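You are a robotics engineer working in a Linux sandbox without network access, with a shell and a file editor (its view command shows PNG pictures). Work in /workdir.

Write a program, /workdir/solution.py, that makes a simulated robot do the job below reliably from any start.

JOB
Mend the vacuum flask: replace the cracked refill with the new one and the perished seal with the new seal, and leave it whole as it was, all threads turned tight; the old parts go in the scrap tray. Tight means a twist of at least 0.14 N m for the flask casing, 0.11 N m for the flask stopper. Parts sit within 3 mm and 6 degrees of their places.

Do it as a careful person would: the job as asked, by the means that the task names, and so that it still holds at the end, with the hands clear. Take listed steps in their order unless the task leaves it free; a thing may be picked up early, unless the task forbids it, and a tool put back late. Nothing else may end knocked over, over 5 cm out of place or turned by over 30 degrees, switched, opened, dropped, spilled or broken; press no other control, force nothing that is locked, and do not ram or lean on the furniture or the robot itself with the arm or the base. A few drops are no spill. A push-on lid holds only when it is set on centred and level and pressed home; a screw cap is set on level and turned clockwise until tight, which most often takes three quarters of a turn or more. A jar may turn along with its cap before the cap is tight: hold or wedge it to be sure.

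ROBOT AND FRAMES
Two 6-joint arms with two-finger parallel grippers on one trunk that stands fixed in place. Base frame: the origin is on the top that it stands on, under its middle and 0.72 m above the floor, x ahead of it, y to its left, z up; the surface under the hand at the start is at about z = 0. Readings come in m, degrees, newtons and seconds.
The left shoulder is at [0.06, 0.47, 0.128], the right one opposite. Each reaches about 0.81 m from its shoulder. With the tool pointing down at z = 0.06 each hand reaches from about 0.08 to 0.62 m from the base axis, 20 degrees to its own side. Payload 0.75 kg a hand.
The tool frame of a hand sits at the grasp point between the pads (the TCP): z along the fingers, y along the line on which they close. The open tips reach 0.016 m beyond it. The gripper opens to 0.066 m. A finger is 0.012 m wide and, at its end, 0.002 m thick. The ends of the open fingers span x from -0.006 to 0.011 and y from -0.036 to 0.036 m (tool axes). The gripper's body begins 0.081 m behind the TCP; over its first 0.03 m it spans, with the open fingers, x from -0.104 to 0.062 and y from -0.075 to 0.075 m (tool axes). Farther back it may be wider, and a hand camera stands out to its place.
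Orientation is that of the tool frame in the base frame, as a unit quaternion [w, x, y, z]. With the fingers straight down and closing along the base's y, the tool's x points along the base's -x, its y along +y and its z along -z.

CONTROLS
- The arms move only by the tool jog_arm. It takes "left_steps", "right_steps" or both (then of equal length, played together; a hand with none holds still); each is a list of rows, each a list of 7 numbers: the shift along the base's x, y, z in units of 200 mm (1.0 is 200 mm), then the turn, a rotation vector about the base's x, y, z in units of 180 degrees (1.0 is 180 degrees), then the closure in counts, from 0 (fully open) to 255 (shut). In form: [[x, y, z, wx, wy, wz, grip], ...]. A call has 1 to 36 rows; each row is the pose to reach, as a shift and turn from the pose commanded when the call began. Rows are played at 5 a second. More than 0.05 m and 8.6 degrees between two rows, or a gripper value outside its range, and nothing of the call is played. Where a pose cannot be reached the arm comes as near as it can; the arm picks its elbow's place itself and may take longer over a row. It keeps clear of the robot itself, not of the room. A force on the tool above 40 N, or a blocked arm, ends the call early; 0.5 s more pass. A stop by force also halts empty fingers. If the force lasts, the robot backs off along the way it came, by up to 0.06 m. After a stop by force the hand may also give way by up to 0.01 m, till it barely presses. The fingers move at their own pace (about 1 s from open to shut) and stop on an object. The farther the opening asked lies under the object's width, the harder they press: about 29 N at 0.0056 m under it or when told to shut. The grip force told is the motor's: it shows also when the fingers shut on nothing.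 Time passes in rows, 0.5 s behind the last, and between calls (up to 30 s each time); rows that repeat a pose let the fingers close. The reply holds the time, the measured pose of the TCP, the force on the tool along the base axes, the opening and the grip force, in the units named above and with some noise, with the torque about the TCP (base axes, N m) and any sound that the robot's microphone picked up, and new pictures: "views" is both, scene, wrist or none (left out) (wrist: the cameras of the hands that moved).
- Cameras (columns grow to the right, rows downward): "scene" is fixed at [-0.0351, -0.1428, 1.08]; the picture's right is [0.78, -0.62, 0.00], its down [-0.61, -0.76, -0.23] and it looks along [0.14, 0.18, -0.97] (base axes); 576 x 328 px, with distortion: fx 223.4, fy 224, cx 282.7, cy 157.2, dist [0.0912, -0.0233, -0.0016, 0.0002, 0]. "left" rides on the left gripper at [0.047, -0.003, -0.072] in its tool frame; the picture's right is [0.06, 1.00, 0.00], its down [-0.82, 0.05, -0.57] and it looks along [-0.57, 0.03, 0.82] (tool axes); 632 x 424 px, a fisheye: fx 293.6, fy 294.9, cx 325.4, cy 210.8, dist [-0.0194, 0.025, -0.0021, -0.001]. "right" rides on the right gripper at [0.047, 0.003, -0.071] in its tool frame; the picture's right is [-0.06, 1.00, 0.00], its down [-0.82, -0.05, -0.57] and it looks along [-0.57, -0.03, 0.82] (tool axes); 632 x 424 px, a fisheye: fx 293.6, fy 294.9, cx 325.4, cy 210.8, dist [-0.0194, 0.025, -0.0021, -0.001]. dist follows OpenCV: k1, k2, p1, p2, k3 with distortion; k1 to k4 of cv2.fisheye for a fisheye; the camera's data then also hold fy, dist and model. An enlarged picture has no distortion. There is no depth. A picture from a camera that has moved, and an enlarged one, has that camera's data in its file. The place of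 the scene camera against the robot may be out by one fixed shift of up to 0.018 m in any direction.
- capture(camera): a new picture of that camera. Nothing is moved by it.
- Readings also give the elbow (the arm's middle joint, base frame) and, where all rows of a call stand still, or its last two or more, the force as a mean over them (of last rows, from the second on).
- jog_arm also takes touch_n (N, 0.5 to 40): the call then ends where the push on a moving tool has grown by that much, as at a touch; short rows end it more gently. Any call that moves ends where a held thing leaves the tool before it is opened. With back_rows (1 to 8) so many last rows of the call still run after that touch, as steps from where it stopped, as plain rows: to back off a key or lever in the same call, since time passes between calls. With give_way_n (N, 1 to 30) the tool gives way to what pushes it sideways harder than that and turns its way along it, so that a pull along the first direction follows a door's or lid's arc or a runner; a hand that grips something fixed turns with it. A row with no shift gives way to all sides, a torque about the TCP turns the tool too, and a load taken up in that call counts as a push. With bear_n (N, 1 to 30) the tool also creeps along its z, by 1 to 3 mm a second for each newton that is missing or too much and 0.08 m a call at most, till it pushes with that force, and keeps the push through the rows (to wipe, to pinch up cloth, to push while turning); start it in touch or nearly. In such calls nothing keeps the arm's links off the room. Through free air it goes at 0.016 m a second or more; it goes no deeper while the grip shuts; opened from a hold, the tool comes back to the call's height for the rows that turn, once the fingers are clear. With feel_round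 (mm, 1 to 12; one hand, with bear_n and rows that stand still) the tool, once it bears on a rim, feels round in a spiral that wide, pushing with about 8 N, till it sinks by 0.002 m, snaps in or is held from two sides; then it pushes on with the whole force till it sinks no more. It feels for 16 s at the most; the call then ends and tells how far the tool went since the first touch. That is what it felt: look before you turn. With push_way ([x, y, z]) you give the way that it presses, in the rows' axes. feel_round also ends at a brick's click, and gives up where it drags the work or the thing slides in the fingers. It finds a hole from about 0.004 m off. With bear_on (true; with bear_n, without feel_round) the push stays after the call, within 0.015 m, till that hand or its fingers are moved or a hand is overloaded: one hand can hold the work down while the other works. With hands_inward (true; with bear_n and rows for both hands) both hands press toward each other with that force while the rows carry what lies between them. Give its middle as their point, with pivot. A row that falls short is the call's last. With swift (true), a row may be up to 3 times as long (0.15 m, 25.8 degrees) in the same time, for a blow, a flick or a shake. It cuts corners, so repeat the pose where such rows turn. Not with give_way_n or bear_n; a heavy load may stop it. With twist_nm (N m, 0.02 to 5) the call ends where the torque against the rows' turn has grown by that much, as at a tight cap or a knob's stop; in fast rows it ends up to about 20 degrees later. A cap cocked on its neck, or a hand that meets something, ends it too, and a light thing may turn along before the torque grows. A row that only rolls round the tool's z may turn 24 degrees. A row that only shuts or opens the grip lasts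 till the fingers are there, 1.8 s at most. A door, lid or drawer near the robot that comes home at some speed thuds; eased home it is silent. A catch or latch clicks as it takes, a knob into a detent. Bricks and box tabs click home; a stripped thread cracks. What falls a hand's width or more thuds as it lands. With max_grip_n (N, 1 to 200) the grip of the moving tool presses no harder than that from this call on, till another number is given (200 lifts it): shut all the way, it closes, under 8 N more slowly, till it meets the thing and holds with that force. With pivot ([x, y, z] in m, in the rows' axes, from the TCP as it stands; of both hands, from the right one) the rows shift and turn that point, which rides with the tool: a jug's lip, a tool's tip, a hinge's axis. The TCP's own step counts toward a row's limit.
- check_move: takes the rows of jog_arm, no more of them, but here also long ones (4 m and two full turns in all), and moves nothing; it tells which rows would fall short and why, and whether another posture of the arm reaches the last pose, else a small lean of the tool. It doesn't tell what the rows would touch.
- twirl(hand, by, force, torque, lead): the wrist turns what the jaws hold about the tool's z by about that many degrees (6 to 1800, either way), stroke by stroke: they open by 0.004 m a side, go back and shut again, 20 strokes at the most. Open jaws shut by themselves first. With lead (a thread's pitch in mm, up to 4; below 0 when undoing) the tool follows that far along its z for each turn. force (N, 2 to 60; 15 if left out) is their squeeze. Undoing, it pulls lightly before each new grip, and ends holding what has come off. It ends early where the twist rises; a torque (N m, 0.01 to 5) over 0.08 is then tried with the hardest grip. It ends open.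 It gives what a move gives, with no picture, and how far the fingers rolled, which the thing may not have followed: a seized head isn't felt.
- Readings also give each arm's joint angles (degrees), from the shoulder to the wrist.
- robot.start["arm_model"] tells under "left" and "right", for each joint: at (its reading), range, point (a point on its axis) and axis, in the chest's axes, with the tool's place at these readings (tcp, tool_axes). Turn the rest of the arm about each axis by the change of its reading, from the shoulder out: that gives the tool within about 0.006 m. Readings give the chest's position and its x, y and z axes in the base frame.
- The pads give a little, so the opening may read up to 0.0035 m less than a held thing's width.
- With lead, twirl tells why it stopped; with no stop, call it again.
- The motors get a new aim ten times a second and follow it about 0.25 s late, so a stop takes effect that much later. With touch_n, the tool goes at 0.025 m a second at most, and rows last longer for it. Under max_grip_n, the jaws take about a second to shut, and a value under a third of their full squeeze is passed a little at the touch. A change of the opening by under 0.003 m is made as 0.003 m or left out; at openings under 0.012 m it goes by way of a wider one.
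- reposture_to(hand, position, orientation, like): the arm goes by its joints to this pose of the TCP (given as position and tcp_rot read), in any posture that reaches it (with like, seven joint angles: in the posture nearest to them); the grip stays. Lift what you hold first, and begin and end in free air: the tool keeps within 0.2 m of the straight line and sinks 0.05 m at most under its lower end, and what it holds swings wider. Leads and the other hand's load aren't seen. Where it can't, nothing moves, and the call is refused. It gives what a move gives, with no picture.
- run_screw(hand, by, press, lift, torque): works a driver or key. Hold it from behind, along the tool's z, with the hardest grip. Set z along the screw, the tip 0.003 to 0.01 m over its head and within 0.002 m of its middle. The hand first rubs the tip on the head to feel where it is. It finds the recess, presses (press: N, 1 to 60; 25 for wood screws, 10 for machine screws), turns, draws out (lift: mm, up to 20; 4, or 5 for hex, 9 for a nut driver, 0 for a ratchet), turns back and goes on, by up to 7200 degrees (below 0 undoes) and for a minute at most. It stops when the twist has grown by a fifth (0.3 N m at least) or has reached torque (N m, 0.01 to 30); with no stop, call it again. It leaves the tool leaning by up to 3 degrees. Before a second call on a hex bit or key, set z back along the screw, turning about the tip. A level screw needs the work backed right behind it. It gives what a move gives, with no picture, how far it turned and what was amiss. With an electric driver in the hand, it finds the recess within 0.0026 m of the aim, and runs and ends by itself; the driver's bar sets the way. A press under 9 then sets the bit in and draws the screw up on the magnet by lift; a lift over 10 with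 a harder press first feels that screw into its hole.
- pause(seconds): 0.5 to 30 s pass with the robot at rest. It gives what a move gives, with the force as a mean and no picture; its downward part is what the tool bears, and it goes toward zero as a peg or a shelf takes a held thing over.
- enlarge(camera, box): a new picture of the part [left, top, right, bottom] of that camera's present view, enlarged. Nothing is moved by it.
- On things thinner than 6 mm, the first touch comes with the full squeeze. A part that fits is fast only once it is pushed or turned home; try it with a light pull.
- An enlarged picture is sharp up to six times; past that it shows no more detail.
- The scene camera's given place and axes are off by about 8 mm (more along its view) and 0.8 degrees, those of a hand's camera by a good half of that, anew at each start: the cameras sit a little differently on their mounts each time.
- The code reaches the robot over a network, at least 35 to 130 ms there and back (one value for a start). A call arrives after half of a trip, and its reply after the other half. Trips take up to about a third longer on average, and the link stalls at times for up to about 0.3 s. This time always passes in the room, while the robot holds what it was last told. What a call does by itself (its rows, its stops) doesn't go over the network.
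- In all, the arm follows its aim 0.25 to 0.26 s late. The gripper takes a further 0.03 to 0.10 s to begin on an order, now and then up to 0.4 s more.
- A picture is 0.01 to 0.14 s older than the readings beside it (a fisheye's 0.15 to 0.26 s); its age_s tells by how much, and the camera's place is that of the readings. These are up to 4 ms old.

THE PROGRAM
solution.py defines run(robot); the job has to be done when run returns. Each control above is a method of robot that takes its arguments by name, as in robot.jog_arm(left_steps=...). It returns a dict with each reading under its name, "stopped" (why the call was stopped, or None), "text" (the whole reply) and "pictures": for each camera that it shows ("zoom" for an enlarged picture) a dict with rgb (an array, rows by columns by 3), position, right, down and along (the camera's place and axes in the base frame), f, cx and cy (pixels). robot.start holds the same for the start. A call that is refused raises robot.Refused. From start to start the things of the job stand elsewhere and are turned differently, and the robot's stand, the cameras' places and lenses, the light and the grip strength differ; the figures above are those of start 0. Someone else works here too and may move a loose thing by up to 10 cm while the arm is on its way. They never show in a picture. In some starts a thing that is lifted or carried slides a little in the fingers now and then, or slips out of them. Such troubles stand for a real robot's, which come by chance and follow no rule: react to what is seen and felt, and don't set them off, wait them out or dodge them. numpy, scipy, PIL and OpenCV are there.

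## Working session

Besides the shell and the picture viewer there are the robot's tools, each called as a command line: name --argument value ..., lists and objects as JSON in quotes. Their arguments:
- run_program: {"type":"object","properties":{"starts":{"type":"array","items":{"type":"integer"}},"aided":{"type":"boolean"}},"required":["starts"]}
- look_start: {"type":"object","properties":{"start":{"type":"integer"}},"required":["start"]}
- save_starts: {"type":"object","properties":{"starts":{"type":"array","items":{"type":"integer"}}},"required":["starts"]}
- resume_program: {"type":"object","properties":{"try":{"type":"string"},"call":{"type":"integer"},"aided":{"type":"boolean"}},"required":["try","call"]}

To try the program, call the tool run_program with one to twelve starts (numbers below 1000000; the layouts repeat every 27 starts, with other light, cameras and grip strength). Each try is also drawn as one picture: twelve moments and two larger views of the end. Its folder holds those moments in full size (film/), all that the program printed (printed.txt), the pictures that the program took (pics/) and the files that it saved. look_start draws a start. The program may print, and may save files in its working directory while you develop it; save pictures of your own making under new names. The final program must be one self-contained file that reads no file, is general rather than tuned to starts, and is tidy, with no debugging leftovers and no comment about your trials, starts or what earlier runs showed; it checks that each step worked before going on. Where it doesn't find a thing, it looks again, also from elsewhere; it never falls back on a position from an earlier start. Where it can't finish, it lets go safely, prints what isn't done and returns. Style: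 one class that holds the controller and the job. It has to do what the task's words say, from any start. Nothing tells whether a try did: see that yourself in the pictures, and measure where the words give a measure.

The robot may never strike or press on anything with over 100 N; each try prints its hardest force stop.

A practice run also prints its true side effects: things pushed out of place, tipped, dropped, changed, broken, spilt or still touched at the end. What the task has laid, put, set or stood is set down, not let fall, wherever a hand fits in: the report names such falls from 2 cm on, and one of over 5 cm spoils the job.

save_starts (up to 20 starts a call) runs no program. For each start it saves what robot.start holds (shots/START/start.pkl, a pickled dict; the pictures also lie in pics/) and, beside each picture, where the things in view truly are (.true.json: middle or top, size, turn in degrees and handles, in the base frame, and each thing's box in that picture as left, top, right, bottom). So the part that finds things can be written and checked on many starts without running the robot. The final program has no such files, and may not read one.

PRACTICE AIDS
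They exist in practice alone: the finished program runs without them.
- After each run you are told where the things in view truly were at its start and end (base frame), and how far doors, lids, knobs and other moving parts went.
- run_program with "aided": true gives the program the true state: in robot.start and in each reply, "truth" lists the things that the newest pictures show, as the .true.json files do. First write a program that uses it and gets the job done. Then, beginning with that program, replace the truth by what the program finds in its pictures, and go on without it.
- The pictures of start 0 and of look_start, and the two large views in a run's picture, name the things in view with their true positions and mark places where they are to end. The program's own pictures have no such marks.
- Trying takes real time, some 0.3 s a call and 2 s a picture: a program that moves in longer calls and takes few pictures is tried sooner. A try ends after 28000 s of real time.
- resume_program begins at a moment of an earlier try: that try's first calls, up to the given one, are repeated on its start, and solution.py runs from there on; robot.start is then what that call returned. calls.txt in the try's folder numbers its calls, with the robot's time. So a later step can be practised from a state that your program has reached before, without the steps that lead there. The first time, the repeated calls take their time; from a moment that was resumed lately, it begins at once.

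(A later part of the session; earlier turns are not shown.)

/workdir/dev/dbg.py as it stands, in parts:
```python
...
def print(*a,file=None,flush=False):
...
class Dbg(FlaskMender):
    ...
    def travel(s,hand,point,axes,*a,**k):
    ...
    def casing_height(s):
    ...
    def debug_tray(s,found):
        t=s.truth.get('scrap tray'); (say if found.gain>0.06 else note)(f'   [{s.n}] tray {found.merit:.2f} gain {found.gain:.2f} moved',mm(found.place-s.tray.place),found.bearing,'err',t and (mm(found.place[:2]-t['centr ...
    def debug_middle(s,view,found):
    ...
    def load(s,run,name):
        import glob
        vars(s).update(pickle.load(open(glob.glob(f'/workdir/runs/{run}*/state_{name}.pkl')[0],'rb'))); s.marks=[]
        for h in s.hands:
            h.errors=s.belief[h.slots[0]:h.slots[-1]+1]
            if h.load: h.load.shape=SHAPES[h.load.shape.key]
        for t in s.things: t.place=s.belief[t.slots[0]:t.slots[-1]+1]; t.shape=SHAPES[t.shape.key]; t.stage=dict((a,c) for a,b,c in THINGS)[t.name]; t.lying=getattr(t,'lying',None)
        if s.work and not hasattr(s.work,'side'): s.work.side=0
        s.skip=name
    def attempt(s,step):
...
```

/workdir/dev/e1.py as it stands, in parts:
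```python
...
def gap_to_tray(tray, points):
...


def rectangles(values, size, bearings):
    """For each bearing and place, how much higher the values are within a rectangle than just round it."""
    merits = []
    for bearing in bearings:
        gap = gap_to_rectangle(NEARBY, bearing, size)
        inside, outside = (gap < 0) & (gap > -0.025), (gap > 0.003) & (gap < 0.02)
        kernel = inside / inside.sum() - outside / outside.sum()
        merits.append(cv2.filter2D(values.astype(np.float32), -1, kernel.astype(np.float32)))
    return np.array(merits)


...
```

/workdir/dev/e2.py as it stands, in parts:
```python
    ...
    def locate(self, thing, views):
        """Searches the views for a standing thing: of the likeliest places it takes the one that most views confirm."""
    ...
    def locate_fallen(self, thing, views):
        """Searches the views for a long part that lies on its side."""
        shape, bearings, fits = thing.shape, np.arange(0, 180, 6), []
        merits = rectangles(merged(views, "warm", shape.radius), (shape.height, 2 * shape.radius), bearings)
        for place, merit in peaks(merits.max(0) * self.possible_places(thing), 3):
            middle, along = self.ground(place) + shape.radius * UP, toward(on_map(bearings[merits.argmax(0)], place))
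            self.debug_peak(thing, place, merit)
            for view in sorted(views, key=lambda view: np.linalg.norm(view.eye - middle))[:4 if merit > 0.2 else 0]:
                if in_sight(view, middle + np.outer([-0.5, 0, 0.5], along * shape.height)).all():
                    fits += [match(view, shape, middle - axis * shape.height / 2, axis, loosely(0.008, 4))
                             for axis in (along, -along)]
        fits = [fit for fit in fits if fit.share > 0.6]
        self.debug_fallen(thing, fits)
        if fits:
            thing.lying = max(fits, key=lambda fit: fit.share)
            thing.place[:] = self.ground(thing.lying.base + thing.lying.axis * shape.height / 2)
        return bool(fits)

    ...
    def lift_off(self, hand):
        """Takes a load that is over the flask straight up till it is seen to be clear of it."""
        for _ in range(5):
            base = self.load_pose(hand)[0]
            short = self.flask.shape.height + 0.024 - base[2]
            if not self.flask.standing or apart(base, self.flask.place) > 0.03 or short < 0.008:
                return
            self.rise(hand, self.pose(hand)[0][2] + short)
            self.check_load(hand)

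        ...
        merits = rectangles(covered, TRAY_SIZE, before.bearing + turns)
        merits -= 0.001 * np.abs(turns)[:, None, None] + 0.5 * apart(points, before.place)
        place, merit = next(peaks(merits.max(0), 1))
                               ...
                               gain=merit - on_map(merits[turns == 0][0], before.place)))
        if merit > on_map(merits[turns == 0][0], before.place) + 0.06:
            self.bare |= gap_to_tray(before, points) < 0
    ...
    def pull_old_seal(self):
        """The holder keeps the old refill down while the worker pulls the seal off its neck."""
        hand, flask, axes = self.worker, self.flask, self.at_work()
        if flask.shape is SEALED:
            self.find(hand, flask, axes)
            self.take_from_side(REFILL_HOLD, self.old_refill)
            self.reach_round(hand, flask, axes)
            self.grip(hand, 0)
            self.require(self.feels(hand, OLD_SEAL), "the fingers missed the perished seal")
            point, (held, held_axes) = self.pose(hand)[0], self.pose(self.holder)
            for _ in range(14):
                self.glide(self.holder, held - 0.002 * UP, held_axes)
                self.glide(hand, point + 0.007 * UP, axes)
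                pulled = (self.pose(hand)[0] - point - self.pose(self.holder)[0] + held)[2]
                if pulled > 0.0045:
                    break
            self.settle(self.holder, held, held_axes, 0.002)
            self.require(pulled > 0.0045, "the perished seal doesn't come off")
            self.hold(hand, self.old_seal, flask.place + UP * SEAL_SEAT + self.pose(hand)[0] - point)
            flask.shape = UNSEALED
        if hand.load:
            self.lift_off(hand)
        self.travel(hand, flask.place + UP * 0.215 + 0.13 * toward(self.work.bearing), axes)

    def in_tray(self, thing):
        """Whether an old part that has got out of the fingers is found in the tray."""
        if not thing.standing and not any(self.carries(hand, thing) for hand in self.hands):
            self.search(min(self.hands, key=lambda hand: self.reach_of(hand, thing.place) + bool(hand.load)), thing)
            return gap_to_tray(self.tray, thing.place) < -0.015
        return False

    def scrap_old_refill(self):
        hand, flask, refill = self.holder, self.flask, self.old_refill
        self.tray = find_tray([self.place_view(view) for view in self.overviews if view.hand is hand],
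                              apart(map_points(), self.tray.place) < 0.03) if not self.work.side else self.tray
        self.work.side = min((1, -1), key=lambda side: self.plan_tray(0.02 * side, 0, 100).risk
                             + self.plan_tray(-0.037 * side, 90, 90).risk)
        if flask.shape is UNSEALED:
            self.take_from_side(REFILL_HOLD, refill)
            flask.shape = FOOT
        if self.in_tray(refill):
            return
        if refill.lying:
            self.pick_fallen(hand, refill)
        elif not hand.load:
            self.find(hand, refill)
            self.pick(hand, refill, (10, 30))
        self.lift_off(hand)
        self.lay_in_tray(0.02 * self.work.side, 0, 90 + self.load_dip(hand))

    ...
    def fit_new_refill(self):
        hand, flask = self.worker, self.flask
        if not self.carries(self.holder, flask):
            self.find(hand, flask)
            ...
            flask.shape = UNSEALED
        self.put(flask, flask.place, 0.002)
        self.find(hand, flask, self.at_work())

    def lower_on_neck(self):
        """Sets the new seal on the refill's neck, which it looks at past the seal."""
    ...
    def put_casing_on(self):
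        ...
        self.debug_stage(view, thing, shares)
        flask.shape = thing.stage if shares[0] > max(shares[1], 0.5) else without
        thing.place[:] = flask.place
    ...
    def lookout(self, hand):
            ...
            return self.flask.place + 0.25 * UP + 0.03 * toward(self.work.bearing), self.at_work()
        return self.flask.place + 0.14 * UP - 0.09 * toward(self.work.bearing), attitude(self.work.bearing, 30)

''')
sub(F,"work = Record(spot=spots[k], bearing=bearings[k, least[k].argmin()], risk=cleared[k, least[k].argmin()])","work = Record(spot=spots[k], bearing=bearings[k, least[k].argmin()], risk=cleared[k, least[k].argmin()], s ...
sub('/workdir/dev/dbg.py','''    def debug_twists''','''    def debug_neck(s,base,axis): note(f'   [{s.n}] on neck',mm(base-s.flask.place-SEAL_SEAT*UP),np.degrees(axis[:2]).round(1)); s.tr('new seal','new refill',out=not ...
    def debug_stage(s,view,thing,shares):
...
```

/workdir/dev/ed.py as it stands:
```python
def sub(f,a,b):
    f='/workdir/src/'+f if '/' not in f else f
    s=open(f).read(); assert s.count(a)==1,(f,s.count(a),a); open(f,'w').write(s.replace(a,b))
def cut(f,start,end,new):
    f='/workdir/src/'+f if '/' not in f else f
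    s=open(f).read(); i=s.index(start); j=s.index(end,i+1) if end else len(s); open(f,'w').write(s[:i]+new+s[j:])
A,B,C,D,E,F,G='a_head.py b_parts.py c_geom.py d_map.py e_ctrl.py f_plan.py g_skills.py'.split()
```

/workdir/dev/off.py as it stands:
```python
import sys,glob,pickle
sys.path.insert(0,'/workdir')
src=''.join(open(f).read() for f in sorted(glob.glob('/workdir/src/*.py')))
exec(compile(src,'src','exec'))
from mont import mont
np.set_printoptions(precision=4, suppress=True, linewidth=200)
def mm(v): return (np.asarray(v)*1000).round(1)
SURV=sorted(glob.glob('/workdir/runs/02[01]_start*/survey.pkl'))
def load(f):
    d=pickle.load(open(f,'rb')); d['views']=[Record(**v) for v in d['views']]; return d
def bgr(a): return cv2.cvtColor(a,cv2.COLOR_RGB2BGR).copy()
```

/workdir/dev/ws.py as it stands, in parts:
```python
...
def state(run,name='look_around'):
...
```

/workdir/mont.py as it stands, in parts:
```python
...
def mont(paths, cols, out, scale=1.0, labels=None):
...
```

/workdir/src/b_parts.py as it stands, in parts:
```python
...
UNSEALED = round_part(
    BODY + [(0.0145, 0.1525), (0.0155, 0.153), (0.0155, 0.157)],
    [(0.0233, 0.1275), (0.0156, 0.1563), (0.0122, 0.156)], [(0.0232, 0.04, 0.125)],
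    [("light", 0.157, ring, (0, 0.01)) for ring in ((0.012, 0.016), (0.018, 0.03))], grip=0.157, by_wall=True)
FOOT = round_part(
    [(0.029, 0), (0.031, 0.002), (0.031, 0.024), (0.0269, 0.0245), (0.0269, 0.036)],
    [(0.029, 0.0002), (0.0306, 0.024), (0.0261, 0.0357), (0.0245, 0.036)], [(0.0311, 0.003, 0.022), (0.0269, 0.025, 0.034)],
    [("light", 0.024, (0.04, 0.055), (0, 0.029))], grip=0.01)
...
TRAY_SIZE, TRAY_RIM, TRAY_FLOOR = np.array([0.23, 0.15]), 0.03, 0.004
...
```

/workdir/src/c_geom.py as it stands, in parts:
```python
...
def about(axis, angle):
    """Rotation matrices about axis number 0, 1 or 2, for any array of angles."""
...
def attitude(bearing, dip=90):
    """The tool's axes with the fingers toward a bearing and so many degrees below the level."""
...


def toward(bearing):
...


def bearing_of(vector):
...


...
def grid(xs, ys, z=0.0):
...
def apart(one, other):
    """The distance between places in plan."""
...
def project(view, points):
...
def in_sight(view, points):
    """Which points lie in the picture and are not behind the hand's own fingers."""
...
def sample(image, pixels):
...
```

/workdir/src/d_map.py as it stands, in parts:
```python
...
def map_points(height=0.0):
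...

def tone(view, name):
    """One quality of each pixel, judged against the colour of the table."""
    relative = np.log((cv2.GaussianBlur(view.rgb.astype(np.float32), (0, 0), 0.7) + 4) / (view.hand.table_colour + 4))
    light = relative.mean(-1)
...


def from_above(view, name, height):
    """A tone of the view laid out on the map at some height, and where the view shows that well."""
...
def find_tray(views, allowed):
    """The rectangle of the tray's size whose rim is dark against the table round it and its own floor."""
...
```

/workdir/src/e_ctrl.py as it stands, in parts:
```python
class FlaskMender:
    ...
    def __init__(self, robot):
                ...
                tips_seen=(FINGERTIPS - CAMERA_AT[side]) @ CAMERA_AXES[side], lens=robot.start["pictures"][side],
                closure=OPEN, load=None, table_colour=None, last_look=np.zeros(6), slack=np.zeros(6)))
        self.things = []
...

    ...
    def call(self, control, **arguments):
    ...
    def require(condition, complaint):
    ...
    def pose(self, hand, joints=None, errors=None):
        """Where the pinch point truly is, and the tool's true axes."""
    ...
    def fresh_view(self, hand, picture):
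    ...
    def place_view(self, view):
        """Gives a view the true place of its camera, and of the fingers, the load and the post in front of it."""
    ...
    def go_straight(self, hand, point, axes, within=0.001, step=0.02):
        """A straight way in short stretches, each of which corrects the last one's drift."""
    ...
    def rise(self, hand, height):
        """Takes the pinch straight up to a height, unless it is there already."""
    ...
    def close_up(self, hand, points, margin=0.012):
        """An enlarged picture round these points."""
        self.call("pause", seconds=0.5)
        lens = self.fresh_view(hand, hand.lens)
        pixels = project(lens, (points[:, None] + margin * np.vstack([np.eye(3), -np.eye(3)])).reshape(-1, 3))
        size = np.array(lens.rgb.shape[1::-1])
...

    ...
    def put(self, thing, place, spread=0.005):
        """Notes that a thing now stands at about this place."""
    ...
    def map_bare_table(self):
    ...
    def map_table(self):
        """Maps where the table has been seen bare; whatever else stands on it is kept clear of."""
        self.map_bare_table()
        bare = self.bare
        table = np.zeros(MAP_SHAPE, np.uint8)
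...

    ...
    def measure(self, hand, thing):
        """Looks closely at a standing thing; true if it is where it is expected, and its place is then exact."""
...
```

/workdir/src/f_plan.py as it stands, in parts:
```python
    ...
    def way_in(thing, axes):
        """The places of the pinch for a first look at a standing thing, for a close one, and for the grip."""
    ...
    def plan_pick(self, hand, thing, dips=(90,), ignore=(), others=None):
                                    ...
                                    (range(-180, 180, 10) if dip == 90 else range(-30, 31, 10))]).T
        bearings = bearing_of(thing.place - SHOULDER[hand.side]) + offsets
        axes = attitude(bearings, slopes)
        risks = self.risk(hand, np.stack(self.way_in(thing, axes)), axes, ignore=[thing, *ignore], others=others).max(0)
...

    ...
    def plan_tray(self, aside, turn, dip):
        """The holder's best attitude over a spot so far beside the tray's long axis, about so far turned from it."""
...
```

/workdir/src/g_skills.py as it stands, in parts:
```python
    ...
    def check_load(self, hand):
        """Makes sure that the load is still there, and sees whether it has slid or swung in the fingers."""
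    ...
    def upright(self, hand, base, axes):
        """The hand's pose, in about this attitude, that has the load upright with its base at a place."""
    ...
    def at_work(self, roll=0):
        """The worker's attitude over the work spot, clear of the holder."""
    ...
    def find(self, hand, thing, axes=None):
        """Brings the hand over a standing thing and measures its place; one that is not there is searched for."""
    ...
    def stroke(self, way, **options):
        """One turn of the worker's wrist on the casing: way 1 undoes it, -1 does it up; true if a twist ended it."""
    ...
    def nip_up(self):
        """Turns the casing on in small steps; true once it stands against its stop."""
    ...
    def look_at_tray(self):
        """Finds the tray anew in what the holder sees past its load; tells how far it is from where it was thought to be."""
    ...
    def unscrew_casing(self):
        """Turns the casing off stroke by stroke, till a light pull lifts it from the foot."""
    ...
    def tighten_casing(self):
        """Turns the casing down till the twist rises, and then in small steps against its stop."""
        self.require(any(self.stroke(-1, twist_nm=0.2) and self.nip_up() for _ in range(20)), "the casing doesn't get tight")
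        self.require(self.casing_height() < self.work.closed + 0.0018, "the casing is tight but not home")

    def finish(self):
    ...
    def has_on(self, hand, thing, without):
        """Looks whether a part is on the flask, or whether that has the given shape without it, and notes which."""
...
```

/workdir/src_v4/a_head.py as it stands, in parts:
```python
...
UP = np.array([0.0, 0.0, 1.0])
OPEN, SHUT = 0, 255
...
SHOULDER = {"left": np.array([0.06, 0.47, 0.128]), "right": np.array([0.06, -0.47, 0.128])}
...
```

```bash
cd /workdir/dev; cat > e3.py <<'P'
from ed import *
sub(G,'''            self.rise(hand, self.pose(hand)[0][2] + short)
            self.check_load(hand)''','''            self.go_straight(hand, *self.upright(hand, self.flask.place + UP * (base[2] + short), self.pose(hand)[1]), 0.004)
            self.check_load(hand)''')
sub(F,"        bearings = bearing_of(thing.place - SHOULDER[hand.side]) + offsets\n","        bearings = bearing_of(thing.place - SHOULDER[hand.side]) + offsets + 180 * (slopes > 90)\n")
sub(F,"risk=cleared[k, least[k].argmin()], side=0)","risk=cleared[k, least[k].argmin()])")
sub(G,'''        self.tray = find_tray([self.place_view(view) for view in self.overviews if view.hand is hand],
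                              apart(map_points(), self.tray.place) < 0.03) if not self.work.side else self.tray
        self.work.side = min((1, -1), key=lambda side: self.plan_tray(0.02 * side, 0, 100).risk
                             + self.plan_tray(-0.037 * side, 90, 90).risk)
''','')
sub(G,'''        self.travel(hand, flask.place + UP * 0.215 + 0.13 * toward(self.work.bearing), axes)
''','''        self.travel(hand, flask.place + UP * 0.215 + 0.13 * toward(self.work.bearing), axes)
        self.share_tray()

    def share_tray(self):
        """Places the tray by the holder's model as it now is, and chooses which side of it takes the old refill."""
        views = [self.place_view(view) for view in self.overviews if view.hand is self.holder]
        self.tray = find_tray(views, apart(map_points(), self.tray.place) < 0.03)
        self.work.side = min((1, -1), key=lambda side: self.plan_tray(0.02 * side, 0, 100).risk
                             + self.plan_tray(-0.037 * side, 90, 90).risk)
''')
sub(G,'''        self.put(flask, flask.place, 0.002)
        self.find(hand, flask, self.at_work())

    def lower_on_neck''','''        self.confirm(self.refill, FOOT)

    def confirm(self, thing, without):
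        """The worker makes sure that a part which it has just fitted is there, and measures the flask with it."""
        hand, flask = self.worker, self.flask
        self.put(flask, flask.place, 0.002)
        self.travel(hand, self.way_in(flask, self.at_work())[0], self.at_work())
        self.require(self.has_on(hand, thing, without), f"the {thing.name} is not on the flask")
        self.require(self.measure(hand, flask), f"the {thing.name} doesn't sit as it should")

    def lower_on_neck''')
sub(G,'''        self.put(flask, flask.place, 0.002)
        self.travel(hand, self.way_in(flask, self.at_work())[0], self.at_work())
        self.require(self.has_on(hand, self.seal, UNSEALED), "the new seal is not on the neck")
''','''        self.confirm(self.seal, UNSEALED)
''')
sub(G,"flask.shape = thing.stage if shares[0] > max(shares[1], 0.5) else without","flask.shape = without if shares[1] > max(shares[0], 0.55) else thing.stage")
sub(G,"attitude(self.work.bearing, 30)\n","attitude(self.work.bearing, 45)\n")
sub(G,'''        self.require(any(self.stroke(-1, twist_nm=0.2) and self.nip_up() for _ in range(20)), "the casing doesn't get tight")
        self.require(self.casing_height() < self.work.closed + 0.0018, "the casing is tight but not home")
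''','''        self.put_casing_on()
        self.require(any(self.stroke(-1, twist_nm=0.2) and self.nip_up() for _ in range(20)), "the casing doesn't get tight")
        if self.casing_height() > self.work.closed + 0.0018:
            self.unscrew_casing()
            raise RuntimeError("the casing got tight before it was home")
''')
sub('/workdir/dev/dbg.py',"        if s.work and not hasattr(s.work,'side'): s.work.side=0\n","        if s.work and not hasattr(s.work,'side'): s.work.side=1\n")
P
python3 e3.py; cat > tray2.py <<'P'
from ws import *
rng=np.random.default_rng(0)
for run in sorted(glob.glob('/workdir/runs/04[34]_start*')):
    run=run.split('/')[-1]
    try: s=state(run,'scrap_old_refill')
    except IndexError: continue
    fits=[f for f in pickle.load(open(f'/workdir/runs/{run}/log.pkl','rb'))['fits'] if f['name']=='over']
    t0=s.tray; bare0=s.bare.copy()
    for f in fits:
        v=Record(**f['view'])
        if v.hand!=s.holder.side or len(v.screens)<4: continue
        v.hand=s.holder; s.overview=lambda h:v; t=f['truth']['scrap tray']; out=[]
        for k in range(5):
            d=np.zeros(3) if k==0 else toward(rng.uniform(0,360))*rng.uniform(0.04,0.1)
            s.tray=Record(place=t0.place+d,bearing=t0.bearing+(k>0)*rng.uniform(-20,20)); s.bare=bare0|(gap_to_tray(t0,map_points())<0.02)
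            s.debug_tray=lambda r:out.append(f"{r.gain:.2f}")
            s.look_at_tray(); e=(s.tray.place-np.r_[t['centre'][:2],0])@about(2,np.radians(t0.bearing)); out[-1]+=f" ({e[0]*1e3:.0f},{e[1]*1e3:.0f},{(s.tray.bearing-t['yaw'])%180-90:.0f})"
        print(run[2:],f['n'],' | '.join(out))
P
python3 tray2.py
```

```text
3_start10 274 0.12 (20,2,-1) | 0.18 (20,2,-0) | 0.34 (22,2,-1) | 0.31 (22,4,0) | 0.19 (22,4,-3)
3_start10 329 0.21 (-0,68,7) | 0.48 (-0,68,6) | 0.19 (-0,-25,8) | 0.04 (-7,63,10) | 0.35 (2,-25,10)
3_start3 293 0.07 (4,3,0) | 0.47 (44,2,2) | 0.53 (44,2,1) | 0.46 (39,0,0) | 0.57 (-1,4,1)
3_start3 352 0.26 (-2,35,4) | 0.28 (-2,35,4) | 0.26 (-2,35,4) | 0.46 (0,34,3) | 0.40 (-0,-40,6)
3_start5 282 0.04 (10,-3,3) | 0.33 (-17,2,-3) | 0.43 (-14,4,-4) | 0.31 (-14,1,-1) | 0.41 (-14,1,-1)
3_start5 347 0.22 (3,19,3) | 0.70 (3,19,2) | 0.26 (3,19,4) | 0.38 (3,19,3) | 0.32 (3,19,3)
3_start7 262 0.09 (-41,2,-3) | 0.48 (-41,2,-3) | 0.38 (-41,2,-2) | 0.27 (-33,-116,6) | 0.35 (-33,-116,6)
3_start7 322 0.15 (1,5,-3) | 0.60 (6,5,0) | 0.60 (9,5,-0) | 0.64 (6,5,0) | 0.64 (4,5,-2)
3_start8 267 0.00 (3,11,-1) | 0.27 (9,9,0) | 0.63 (9,6,4) | 0.56 (8,11,-0) | 0.62 (9,9,0)
3_start8 326 0.21 (9,-4,-1) | 0.65 (9,-6,-3) | 0.71 (9,-4,-3) | 0.26 (9,-4,-1) | 0.15 (9,-4,-1)
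3_start8 329 0.25 (10,29,-5) | 0.63 (12,29,-7) | 0.56 (10,32,-4) | 0.69 (12,29,-6) | 0.69 (12,29,-7)
4_start12 359 0.07 (5,2,0) | 0.37 (5,4,-2) | 0.45 (5,4,-3) | 0.21 (5,4,-1) | 0.45 (5,2,0)
4_start12 416 0.24 (5,47,4) | 0.48 (3,49,6) | 0.20 (0,50,8) | 0.33 (2,47,4) | 0.58 (0,50,7)
4_start15 330 0.03 (5,-3,2) | 0.17 (5,2,-17) | 0.30 (92,-23,-14) | 0.23 (87,-28,-21) | 0.50 (87,-28,-20)
4_start15 386 0.00 (5,-3,2) | 0.98 (2,-3,1) | 0.73 (2,-3,0) | 0.83 (2,-3,-1) | 0.58 (2,-3,1)
4_start17 319 0.04 (4,4,-2) | 0.59 (0,4,1) | 0.55 (0,4,2) | 0.52 (0,4,1) | 0.47 (0,4,1)
4_start17 375 0.02 (4,4,-2) | 0.98 (2,6,2) | 0.91 (2,6,2) | 0.55 (2,6,1) | 0.87 (6,5,-1)
4_start2 318 0.02 (6,2,1) | 0.44 (-3,6,-0) | 0.26 (-3,6,-0) | 0.35 (0,4,1) | 0.32 (-49,6,1)
4_start2 386 0.01 (6,2,1) | 0.66 (4,-1,1) | 0.47 (6,-0,0) | 0.14 (6,-0,0) | 0.71 (4,-3,3)
4_start2 405 0.01 (7,-1,1) | 0.33 (5,-2,0) | 0.31 (5,-2,0) | 0.35 (5,-2,0) | 0.26 (5,-2,1)
4_start2 423 0.05 (9,-4,1) | 0.27 (3,-0,2) | 0.21 (3,-0,3) | 0.34 (6,0,1) | 0.56 (6,-2,-1)
4_start3 315 0.03 (6,-0,4) | 0.39 (1,1,2) | 0.34 (1,3,-1) | 0.30 (1,1,1) | 0.17 (1,1,0)
4_start3 380 0.25 (-6,23,4) | 0.21 (-4,-54,4) | 0.31 (-6,23,3) | 0.33 (-6,23,3) | 0.48 (-6,23,3)
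```

```bash
cd /workdir/dev; cat > e4.py <<'P'
from ed import *
sub(D,'''def rectangles(values, size, bearings):
    """For each bearing and place, how much higher the values are within a rectangle than just round it."""''','''def rectangles(values, size, bearings, surround=0):
    """For each bearing and place, the mean of the values within a rectangle, less so much of that just round it."""''')
sub(D,"inside, outside = (gap < 0) & (gap > -0.025), (gap > 0.003) & (gap < 0.02)","inside, outside = gap < 0, (gap > 0.003) & (gap < 0.02)")
sub(D,"kernel = inside / inside.sum() - outside / outside.sum()","kernel = inside / inside.sum() - surround * outside / outside.sum()")
sub(E,"(shape.height, 2 * shape.radius), bearings)","(shape.height, 2 * shape.radius), bearings, 1)")
sub(G,"merits -= 0.001 * np.abs(turns)[:, None, None] + 0.5 * apart(points, before.place)","merits -= 0.0003 * np.abs(turns)[:, None, None] + 0.2 * apart(points, before.place)")
sub(G,"before.place) + 0.06:","before.place) + 0.02:")
sub('/workdir/dev/dbg.py',"found.gain>0.06","found.gain>0.02")
P
python3 e4.py; python3 tray2.py
```

```text
3_start10 274 0.03 (5,8,3) | 0.07 (162,-98,-24) | 0.18 (160,-95,-25) | 0.10 (164,-106,-20) | 0.06 (162,-101,-23)
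3_start10 329 0.00 (-1,16,3) | 0.13 (0,-12,6) | 0.10 (0,-15,4) | 0.01 (-7,63,10) | 0.19 (0,-12,2)
3_start3 293 0.02 (6,2,4) | 0.14 (-1,4,2) | 0.13 (-1,4,1) | 0.13 (4,3,0) | 0.20 (-90,7,1)
3_start3 352 0.04 (-16,5,-16) | 0.02 (-52,-12,8) | 0.19 (-16,5,24) | 0.36 (-16,5,-17) | 0.35 (-22,1,-14)
3_start5 282 0.02 (-14,1,-1) | 0.10 (-14,4,-3) | 0.08 (-22,-0,0) | 0.10 (-14,1,-1) | 0.15 (-14,1,-1)
3_start5 347 0.03 (-11,-12,-17) | 0.46 (-14,-11,-18) | 0.19 (-9,-10,20) | 0.19 (-27,-17,23) | 0.19 (-27,-17,23)
3_start7 262 0.08 (23,-99,-3) | 0.26 (21,-99,-3) | 0.23 (14,-96,-10) | 0.04 (23,-104,-2) | 0.26 (125,-72,14)
3_start7 322 0.03 (4,2,1) | 0.16 (1,2,0) | 0.11 (1,2,-0) | 0.23 (1,2,0) | 0.30 (4,2,2)
3_start8 267 0.00 (3,11,-1) | 0.12 (8,11,0) | 0.12 (11,12,-0) | 0.15 (11,12,-0) | 0.32 (8,11,0)
3_start8 326 0.03 (8,11,-1) | 0.22 (9,1,1) | 0.57 (8,11,1) | 0.16 (10,27,-1) | 0.08 (10,27,-1)
3_start8 329 0.03 (8,14,-1) | 0.46 (8,11,1) | 0.36 (8,14,-0) | 0.46 (8,-24,-2) | 0.41 (8,11,1)
4_start12 359 0.02 (10,1,4) | 0.12 (2,-1,2) | 0.13 (2,-1,1) | 0.07 (5,2,-1) | 0.08 (5,-3,0)
4_start12 416 0.02 (10,1,4) | 0.21 (-0,40,6) | 0.04 (-1,37,8) | 0.09 (2,39,4) | 0.21 (-3,35,11)
4_start15 330 0.01 (5,-3,2) | 0.09 (-35,7,-5) | 0.16 (-33,2,-2) | 0.23 (-33,-1,-1) | 0.41 (-30,-1,-0)
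4_start15 386 0.02 (-0,-1,2) | 0.46 (-0,-1,1) | 0.11 (-0,-1,0) | 0.20 (-3,-1,-1) | 0.12 (-0,-1,1)
4_start17 319 0.00 (4,4,-2) | 0.20 (0,4,1) | 0.21 (-2,3,2) | 0.19 (0,4,1) | 0.25 (0,4,1)
4_start17 375 0.00 (4,4,-2) | 0.25 (2,6,2) | 0.42 (2,6,2) | 0.15 (2,6,1) | 0.29 (6,5,-1)
4_start2 318 0.09 (44,-179,13) | 0.19 (89,-172,12) | 0.14 (-5,-189,12) | 0.16 (10,-186,9) | 0.16 (-5,-189,13)
4_start2 386 0.14 (268,-19,13) | 0.41 (268,-16,13) | 0.37 (-407,-27,-12) | 0.10 (271,-18,12) | 0.47 (270,-28,15)
4_start2 405 0.13 (262,-9,13) | 0.06 (120,35,-28) | 0.08 (264,-8,12) | 0.26 (258,-2,16) | 0.05 (264,-8,13)
4_start2 423 0.19 (260,-5,13) | 0.05 (117,39,-26) | 0.09 (117,39,-25) | 0.10 (120,40,-27) | 0.44 (117,39,-25)
4_start3 315 0.02 (6,-0,4) | 0.28 (-5,-1,2) | 0.11 (-32,5,-1) | 0.08 (-14,2,1) | 0.05 (-52,4,0)
4_start3 380 0.05 (-21,-10,-16) | 0.19 (-24,-14,-16) | 0.09 (-23,-9,-17) | 0.13 (-22,-7,-17) | 0.39 (-18,-10,23)
```

```bash
cd /workdir/dev; cat > tray3.py <<'P'
from ws import *
rng=np.random.default_rng(0); ims=[]
for run in sorted(glob.glob('/workdir/runs/04[34]_start*')):
    run=run.split('/')[-1]
    try: s=state(run,'scrap_old_refill')
    except IndexError: continue
    fits=[f for f in pickle.load(open(f'/workdir/runs/{run}/log.pkl','rb'))['fits'] if f['name']=='over']
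    t0=s.tray
    for f in fits:
        v=Record(**f['view'])
        if v.hand!=s.holder.side or len(v.screens)<4: continue
        v.hand=s.holder; out=[]; table,seen=from_above(v,'table',TRAY_RIM)
        for d in [0*UP]+[toward(t0.bearing+a)*r for r in (0.04,0.08) for a in (0,90,180,270)]:
            out.append(int((table*(gap_to_tray(Record(place=t0.place+d,bearing=t0.bearing),map_points())<-0.015)).sum()))
        print(run[2:],f['n'],out)
P
python3 tray3.py
```

```text
3_start10 274 [138, 202, 677, 138, 307, 267, 1257, 138, 813]
3_start10 329 [230, 592, 232, 650, 21, 826, 313, 907, 1]
3_start3 293 [3, 122, 411, 3, 394, 314, 1066, 3, 800]
3_start3 352 [0, 479, 0, 37, 7, 1115, 0, 37, 159]
3_start5 282 [7, 5, 257, 29, 363, 5, 292, 27, 944]
3_start5 347 [0, 419, 0, 48, 0, 427, 0, 48, 87]
3_start7 262 [31, 1, 362, 186, 213, 1, 939, 389, 297]
3_start7 322 [13, 57, 151, 107, 527, 141, 446, 199, 536]
3_start8 267 [4, 4, 473, 107, 450, 4, 1200, 265, 1123]
3_start8 326 [0, 385, 0, 482, 0, 806, 72, 1137, 0]
3_start8 329 [0, 302, 33, 472, 2, 646, 217, 1148, 2]
4_start12 359 [48, 40, 408, 90, 353, 40, 844, 83, 862]
4_start12 416 [242, 617, 53, 300, 243, 708, 0, 200, 310]
4_start15 330 [0, 0, 360, 17, 280, 0, 924, 17, 931]
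4_start15 386 [0, 247, 648, 72, 164, 567, 716, 72, 420]
4_start17 319 [0, 0, 344, 92, 458, 0, 895, 142, 1088]
4_start17 375 [0, 144, 140, 166, 763, 388, 417, 356, 826]
4_start2 318 [574, 546, 378, 515, 1000, 546, 1117, 456, 1121]
4_start2 386 [997, 895, 205, 989, 2135, 751, 431, 1111, 2389]
4_start2 405 [897, 825, 134, 888, 2048, 618, 410, 954, 2263]
4_start2 423 [1088, 1019, 184, 1094, 2162, 766, 375, 1151, 2197]
4_start3 315 [0, 0, 397, 31, 353, 0, 962, 31, 933]
4_start3 380 [0, 501, 0, 47, 0, 1124, 0, 47, 85]
```

```bash
cd /workdir/dev; cat > tray4.py <<'P'
from ws import *
ims=[]
for run in ['044_start2','043_start10','044_start12']:
    s=state(run,'scrap_old_refill')
    fits=[f for f in pickle.load(open(f'/workdir/runs/{run}/log.pkl','rb'))['fits'] if f['name']=='over']
    for f in fits[:2]:
        v=Record(**f['view']); v.hand=s.holder; w,seen=from_above(v,'warm',TRAY_RIM); l,_=from_above(v,'light',TRAY_RIM); g=gap_to_tray(s.tray,map_points())
        ims.append(cv2.resize(bgr(v.rgb),None,fx=0.6,fy=0.6))
        print(run,s.holder.table_colour,'inside warm',np.percentile(w[seen&(g<-0.015)],[10,50,90]).round(2),'light',np.percentile(l[seen&(g<-0.015)],[10,50,90]).round(2),'out',np.percentile(w[seen&(g>0.015)&(g<0.05)&s.bare],[10,50,90]).round(2),np.percentile(l[seen&(g>0.015)&(g<0.05)&s.bare],[10,50,90]).round(2))
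mont(ims,2,'/workdir/v/m.png')
P
python3 tray4.py
```

```text
044_start2 [130. 146. 153.] inside warm [0.07 0.09 0.1 ] light [-0.69 -0.42 -0.31] out [0.   0.   0.15] [-0.93 -0.18  0.  ]
044_start2 [130. 146. 153.] inside warm [0.07 0.09 0.11] light [-0.97 -0.41 -0.3 ] out [0. 0. 0.] [-0.34  0.    0.  ]
043_start10 [120. 134. 144.] inside warm [0.09 0.12 0.15] light [-0.89 -0.58 -0.47] out [0. 0. 0.] [-0.36 -0.06  0.  ]
043_start10 [120. 134. 144.] inside warm [0.11 0.14 0.39] light [-0.66 -0.23 -0.11] out [0. 0. 0.] [-0.8  0.   0. ]
044_start12 [127. 149. 164.] inside warm [0.11 0.13 0.15] light [-0.83 -0.43 -0.31] out [0.   0.   0.28] [0. 0. 0.]
044_start12 [127. 149. 164.] inside warm [0.11 0.13 0.38] light [-0.76 -0.34 -0.16] out [0.   0.   0.28] [-0.47  0.    0.  ]
```

View /workdir/v/m.png

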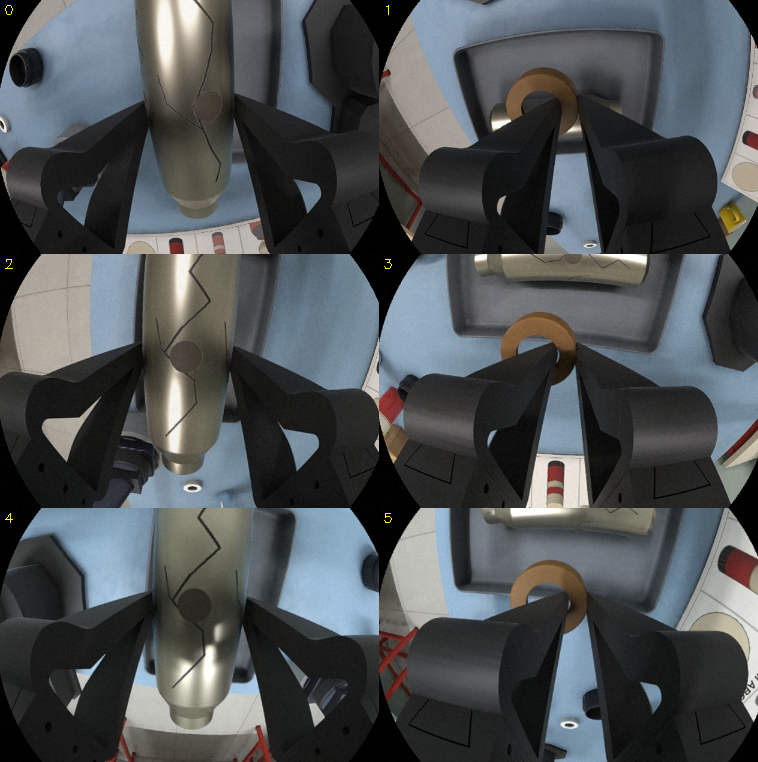

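```bash
cd /workdir/dev; cat det.py; cat > tc.py <<'P'
from ws import *
for run in sorted(glob.glob('/workdir/runs/04[34]_start*')):
    run=run.split('/')[-1]; s=state(run)
    middle = grid(np.arange(0, 0.25, 0.01), np.arange(-0.35, 0.35, 0.01)); out=[]
    for hand in s.hands:
        c=np.vstack([sample(v.rgb, project(v, middle))[in_sight(v, middle)] for v in s.overviews if v.hand is hand]).astype(float)
        hue=np.log((c[:,2]+4)/(c[:,0]+4)); h,e=np.histogram(hue,np.arange(-1,1.2,0.05)); h=np.convolve(h,[1,1,1],'same'); m=e[h.argmax()]+0.025
        sel=np.abs(hue-m)<0.1; blue=hue>np.percentile(hue,60)
        out.append(f"{hand.table_colour} mode {m:.2f} {sel.mean():.2f} {np.median(c[sel],0)} bluest {np.median(c[blue],0)}")
    print(run,' | '.join(out))
P
python3 tc.py
```

```text
from off import *
import time
class Fake(FlaskMender):
    def __init__(s,d,verbose=False):
        pic=dict(rgb=None,f=1,cx=0,cy=0); super().__init__(Record(start=dict(pictures=dict(left=pic,right=pic))))
        for h in s.hands: h.tips_seen=d['hands'][h.side][1]
        s.overviews=d['views']; s.verbose=verbose; s.notes=[]
        for v in s.overviews: v.hand=s.hands[v.hand=="right"]; v.load=None; s.place_view(v)
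    def debug_fit(s,view,thing,found): s.notes.append(f"{[v is view for v in s.overviews].index(True)}:{found.share:.2f}")
    def debug_surprise(s,x): s.notes[-1]+=f"/{x:.0f}"
    def debug_peak(s,thing,place,h): s.notes.append(f"\n    {thing.name} {mm(place[:2])} {h:.2f}")
def drawmap(s,d):
    im=np.zeros(MAP_SHAPE+(3,),np.uint8); im[s.off_table>0]=(90,60,30); im[s.bare]=(230,170,100); im[s.clutter==0]=(0,0,200)
    im[np.abs(gap_to_tray(s.tray,map_points()))<0.002]=(255,255,255)
    for t in s.things:
        if t.standing: cv2.circle(im,tuple(int(a) for a in ((t.place[:2]-MAP_CORNER)/MAP_CELL)[::-1]),int(t.shape.radius/MAP_CELL),(255,255,255),1)
    for nme,t in d['truth'].items():
        c=np.array(t['centre']); R=about(2,np.radians(t['yaw']))[:2,:2]; sz=np.array(t['size'][:2])/2
        P=(c[:2]+np.array([[1,1],[1,-1],[-1,-1],[-1,1]])*sz@R.T-MAP_CORNER)/MAP_CELL
        cv2.polylines(im,[P[:,::-1].astype(np.int32)],True,(0,200,0),1)
    return im[::-1,::-1].copy()
def one(f):
    d=load(f)
    if '319' in f:
        import json; j=json.load(open(f[:-10]+'pics/001_zoom.json')); j['rgb']=bgr(cv2.imread(f[:-10]+'pics/001_zoom.png')); v=make_view(j); v.eye,v.axes=CAMERA_AT['left'],CAMERA_AXES['left']
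        tips,sh=find_fingertips(v,0.066); print(mm((tips-v.eye)@v.axes),sh); d['hands']['left']=(0,(tips-v.eye)@v.axes)
    s=Fake(d); t=time.time(); s.take_stock(); T=d['truth']
    e=lambda th,n: mm(th.place[:2]-T[n]['centre'][:2]) if th.standing else 'NONE'
    txt=f"{f.split('/')[-2]} {time.time()-t:.0f}s flask {e(s.flask,'flask casing')} seal {e(s.seal,'new seal')} refill {e(s.refill,'new refill')} tray {mm(s.tray.place[:2]-T['scrap tray']['centre'][:2])} {(s.tray.bearing-T['scrap tray']['yaw'])%180-90} {s.tray.merit:.2f}"
    return txt,' '.join(s.notes),drawmap(s,d)
if __name__=='__main__':
    from multiprocessing import Pool
    cv2.setNumThreads(1)
    F=[f for f in SURV if len(sys.argv)<3 or any(f'start{a}/' in f for a in sys.argv[2:])]
    R=Pool(2).map(one,F)
    for a,b,_ in R: print(a,b if sys.argv[1]=='v' else '')
    mont([r[2] for r in R],4,'../v/a.png',0.7,labels=[f.split('/')[-2] for f in F])
043_start10 [120. 134. 144.] mode 0.28 0.56 [120. 140. 156.] bluest [116. 137. 154.] | [117. 131. 144.] mode 0.23 0.62 [118. 135. 151.] bluest [114. 132. 147.]
043_start2 [132. 146. 156.] mode 0.23 0.59 [129. 145. 165.] bluest [124. 141. 161.] | [130. 145. 152.] mode 0.28 0.59 [125. 144. 163.] bluest [119. 139. 158.]
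043_start3 [125. 149. 175.] mode 0.33 0.73 [129. 156. 183.] bluest [125. 153. 180.] | [107. 128. 150.] mode 0.33 0.77 [112. 137. 160.] bluest [110. 135. 159.]
043_start5 [150. 161. 181.] mode 0.23 0.73 [156. 173. 195.] bluest [142.5 161.  183. ] | [140. 163. 191.] mode 0.33 0.73 [146. 171. 201.] bluest [137. 163. 193.]
043_start7 [127. 140. 155.] mode 0.23 0.64 [138. 157. 177.] bluest [133. 153. 174.] | [123. 144. 164.] mode 0.33 0.64 [125. 153. 179.] bluest [120. 148. 173.]
043_start8 [139. 161. 183.] mode 0.28 0.70 [149. 173. 196.] bluest [145. 170. 194.] | [130. 151. 170.] mode 0.28 0.72 [130. 155. 177.] bluest [127. 151. 173.]
044_start11 [103. 121. 135.] mode 0.28 0.75 [106. 126. 141.] bluest [101. 121. 136.] | [112. 130. 140.] mode 0.23 0.72 [114. 133. 144.] bluest [111. 130. 142.]
044_start12 [127. 149. 164.] mode 0.33 0.61 [129. 157. 180.] bluest [124. 153. 176.] | [137. 166. 189.] mode 0.33 0.65 [142. 176. 204.] bluest [136. 171. 200.]
044_start13 [114. 134. 149.] mode 0.28 0.72 [119. 141. 157.] bluest [115. 137. 153.] | [119. 141. 155.] mode 0.28 0.73 [119. 143. 158.] bluest [116. 141. 156.]
044_start14 [151. 164. 171.] mode 0.23 0.60 [147. 164. 182.] bluest [138. 157. 174.] | [133. 148. 156.] mode 0.23 0.59 [132. 151. 169.] bluest [122. 141. 160.]
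044_start15 [123. 140. 156.] mode 0.28 0.63 [119. 142. 161.] bluest [115. 139. 158.] | [113. 130. 150.] mode 0.28 0.72 [119. 139. 162.] bluest [113. 134. 157.]
044_start17 [121. 132. 142.] mode 0.18 0.69 [126. 143. 157.] bluest [122. 139. 153.] | [134. 155. 171.] mode 0.23 0.69 [142. 165. 183.] bluest [137. 161. 180.]
044_start2 [133.  145.5 156. ] mode 0.23 0.58 [129. 145. 165.] bluest [125. 141. 161.] | [130. 146. 153.] mode 0.28 0.60 [125. 144. 163.] bluest [119. 138. 157.]
044_start3 [125. 149. 175.] mode 0.33 0.73 [128. 156. 182.] bluest [125. 153. 180.] | [107. 128. 150.] mode 0.33 0.77 [112. 137. 160.] bluest [110. 135. 159.]
```

```bash
cd /workdir/dev; cat > e5.py <<'P'
from ed import *
sub(D,"(view.hand.table_colour + 4)","(view.table_colour + 4)")
sub(D,'''def tone(view, name):''','''def usual_colour(views, points):
    return np.median(np.vstack([sample(view.rgb, project(view, points[None]))[0, in_sight(view, points)] for view in views]), 0)


def tone(view, name):''')
sub(E,"closure=OPEN, load=None, table_colour=None, last_look","closure=OPEN, load=None, last_look")
cut(E,"        middle = grid(np.arange(0, 0.25","        self.map_bare_table()\n        self.locate(self.flask",'''        middle = grid(np.arange(0, 0.25, 0.01), np.arange(-0.35, 0.35, 0.01)).reshape(-1, 3)
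        for hand in self.hands:
            views = [view for view in self.overviews if view.hand is hand]
            for view in views:
                view.table_colour = usual_colour(views, middle)
''')
sub(E,'''        self.call("pause", seconds=0.5)
        return self.fresh_view(hand, self.call("capture", camera=hand.side)["pictures"][hand.side])
''','''        """A whole picture, with the colour that the table has in it once that has been mapped."""
        self.call("pause", seconds=0.5)
        view = self.fresh_view(hand, self.call("capture", camera=hand.side)["pictures"][hand.side])
        if self.bare is not None:
            points = map_points()[self.bare][::7]
            points = points[in_sight(view, points)]
            nearest = points[np.argsort(apart(points, view.eye))[:1500]]
            view.table_colour = usual_colour([view], nearest) if len(nearest) else self.overviews[0].table_colour
        return view
''')
P
python3 e5.py; cat >> ws.py <<'P'
def recolour(s,view):
    points = map_points()[s.bare][::7]; points = points[in_sight(view, points)]
    view.table_colour = usual_colour([view], points[np.argsort(apart(points, view.eye))[:1500]])
P
sed -i 's/v.hand=s.holder;/v.hand=s.holder; recolour(s,v);/' tray2.py tray3.py; python3 tray3.py; python3 tray2.py
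```

```text
3_start10 274 [0, 78, 474, 0, 274, 250, 1054, 0, 757]
3_start10 329 [0, 257, 0, 359, 0, 631, 100, 616, 0]
3_start3 293 [15, 136, 423, 10, 417, 327, 1078, 10, 819]
3_start3 352 [0, 475, 0, 25, 7, 1111, 0, 25, 159]
3_start5 282 [0, 0, 244, 14, 346, 0, 279, 14, 927]
3_start5 347 [0, 392, 0, 28, 0, 395, 0, 28, 86]
3_start7 262 [12, 0, 295, 152, 361, 0, 872, 355, 822]
3_start7 322 [0, 47, 122, 68, 369, 132, 417, 162, 369]
3_start8 267 [0, 0, 444, 99, 424, 0, 1171, 256, 1097]
3_start8 326 [0, 352, 0, 465, 0, 766, 72, 1120, 0]
3_start8 329 [0, 281, 33, 459, 2, 618, 217, 1135, 2]
4_start12 359 [0, 0, 365, 42, 261, 0, 801, 54, 770]
4_start12 416 [0, 354, 0, 153, 0, 447, 0, 167, 121]
4_start15 330 [0, 0, 319, 5, 315, 0, 885, 5, 979]
4_start15 386 [0, 216, 593, 40, 152, 536, 661, 40, 408]
4_start17 319 [0, 0, 327, 86, 437, 0, 878, 130, 1067]
4_start17 375 [0, 137, 139, 157, 720, 381, 416, 341, 783]
4_start2 318 [0, 0, 375, 61, 392, 0, 1114, 229, 517]
4_start2 386 [0, 151, 153, 181, 724, 190, 422, 478, 973]
4_start2 405 [0, 163, 134, 139, 828, 182, 410, 375, 1025]
4_start2 423 [0, 195, 114, 202, 845, 210, 375, 481, 883]
4_start3 315 [0, 0, 384, 27, 343, 0, 949, 27, 923]
4_start3 380 [4, 517, 3, 70, 4, 1140, 0, 70, 87]
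3_start10 274 0.04 (10,5,-1) | 0.07 (2,5,-0) | 0.22 (12,5,-1) | 0.17 (15,7,0) | 0.08 (12,7,1)
3_start10 329 0.00 (-1,16,3) | 0.15 (1,-2,6) | 0.16 (1,-7,-0) | 0.01 (-7,63,10) | 0.24 (1,-5,2)
3_start3 293 0.02 (6,2,4) | 0.14 (-1,4,2) | 0.13 (-1,4,1) | 0.13 (-7,2,0) | 0.20 (-77,7,1)
3_start3 352 0.31 (-43,74,12) | 0.11 (-71,62,20) | 0.11 (-40,76,12) | 0.18 (-40,76,11) | 0.34 (-43,74,14)
3_start5 282 0.03 (-14,1,-1) | 0.11 (-14,4,-3) | 0.08 (-30,1,0) | 0.11 (-14,1,-1) | 0.15 (-14,1,-1)
3_start5 347 0.03 (3,-1,-1) | 0.46 (-14,-11,-18) | 0.19 (-9,-10,20) | 0.19 (-27,-17,23) | 0.19 (-27,-17,23)
3_start7 262 0.01 (-2,-2,-3) | 0.16 (9,5,-7) | 0.13 (9,5,-6) | 0.14 (16,2,-6) | 0.18 (19,2,-6)
3_start7 322 0.10 (76,-52,-39) | 0.16 (73,-51,20) | 0.12 (73,-51,20) | 0.01 (64,-63,-4) | 0.33 (71,-51,18)
3_start8 267 0.00 (3,11,-1) | 0.13 (8,11,0) | 0.12 (8,11,-0) | 0.16 (8,11,-0) | 0.33 (8,11,0)
3_start8 326 0.44 (115,-23,23) | 0.29 (115,-20,25) | 0.76 (118,-20,25) | 0.53 (115,-23,23) | 0.44 (115,-23,23)
3_start8 329 0.32 (89,-4,31) | 0.64 (87,-4,29) | 0.50 (89,-4,32) | 0.43 (87,-4,30) | 0.59 (87,-4,29)
4_start12 359 0.04 (2,-1,0) | 0.14 (-0,-3,2) | 0.14 (-0,-3,1) | 0.09 (2,-1,-1) | 0.09 (2,-1,0)
4_start12 416 0.02 (3,4,0) | 0.28 (3,17,-2) | 0.11 (1,14,4) | 0.10 (-1,-20,0) | 0.30 (3,17,-1)
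4_start15 330 0.02 (5,-3,2) | 0.09 (-35,9,-5) | 0.16 (-33,4,-2) | 0.25 (-28,-3,3) | 0.44 (-30,2,-0)
4_start15 386 0.02 (-0,-1,2) | 0.48 (-0,-1,1) | 0.09 (-0,-1,0) | 0.21 (-0,-1,-1) | 0.13 (-0,-1,1)
4_start17 319 0.00 (4,4,-2) | 0.21 (-2,3,1) | 0.21 (-2,3,2) | 0.20 (-2,3,1) | 0.22 (-2,3,1)
4_start17 375 0.00 (4,4,-2) | 0.24 (2,2,2) | 0.43 (2,2,2) | 0.16 (2,2,1) | 0.29 (4,4,-1)
4_start2 318 0.00 (6,2,1) | 0.15 (6,2,-0) | 0.02 (-29,-58,-12) | 0.04 (3,2,1) | 0.12 (3,2,1)
4_start2 386 0.01 (6,2,1) | 0.27 (6,-0,1) | 0.43 (6,-0,0) | 0.09 (6,-0,0) | 0.19 (6,-0,-1)
4_start2 405 0.01 (7,-1,1) | 0.34 (5,0,0) | 0.39 (5,0,0) | 0.25 (5,0,0) | 0.32 (5,0,1)
4_start2 423 0.03 (6,0,1) | 0.35 (6,0,2) | 0.29 (6,0,-1) | 0.34 (8,1,1) | 0.26 (8,1,-1)
4_start3 315 0.02 (-2,1,0) | 0.29 (-5,-1,2) | 0.12 (-27,4,-1) | 0.09 (-14,2,1) | 0.05 (-37,4,0)
4_start3 380 0.29 (-34,70,4) | 0.32 (-34,70,4) | 0.15 (-37,68,7) | 0.07 (-54,61,11) | 0.23 (-35,67,7)
```

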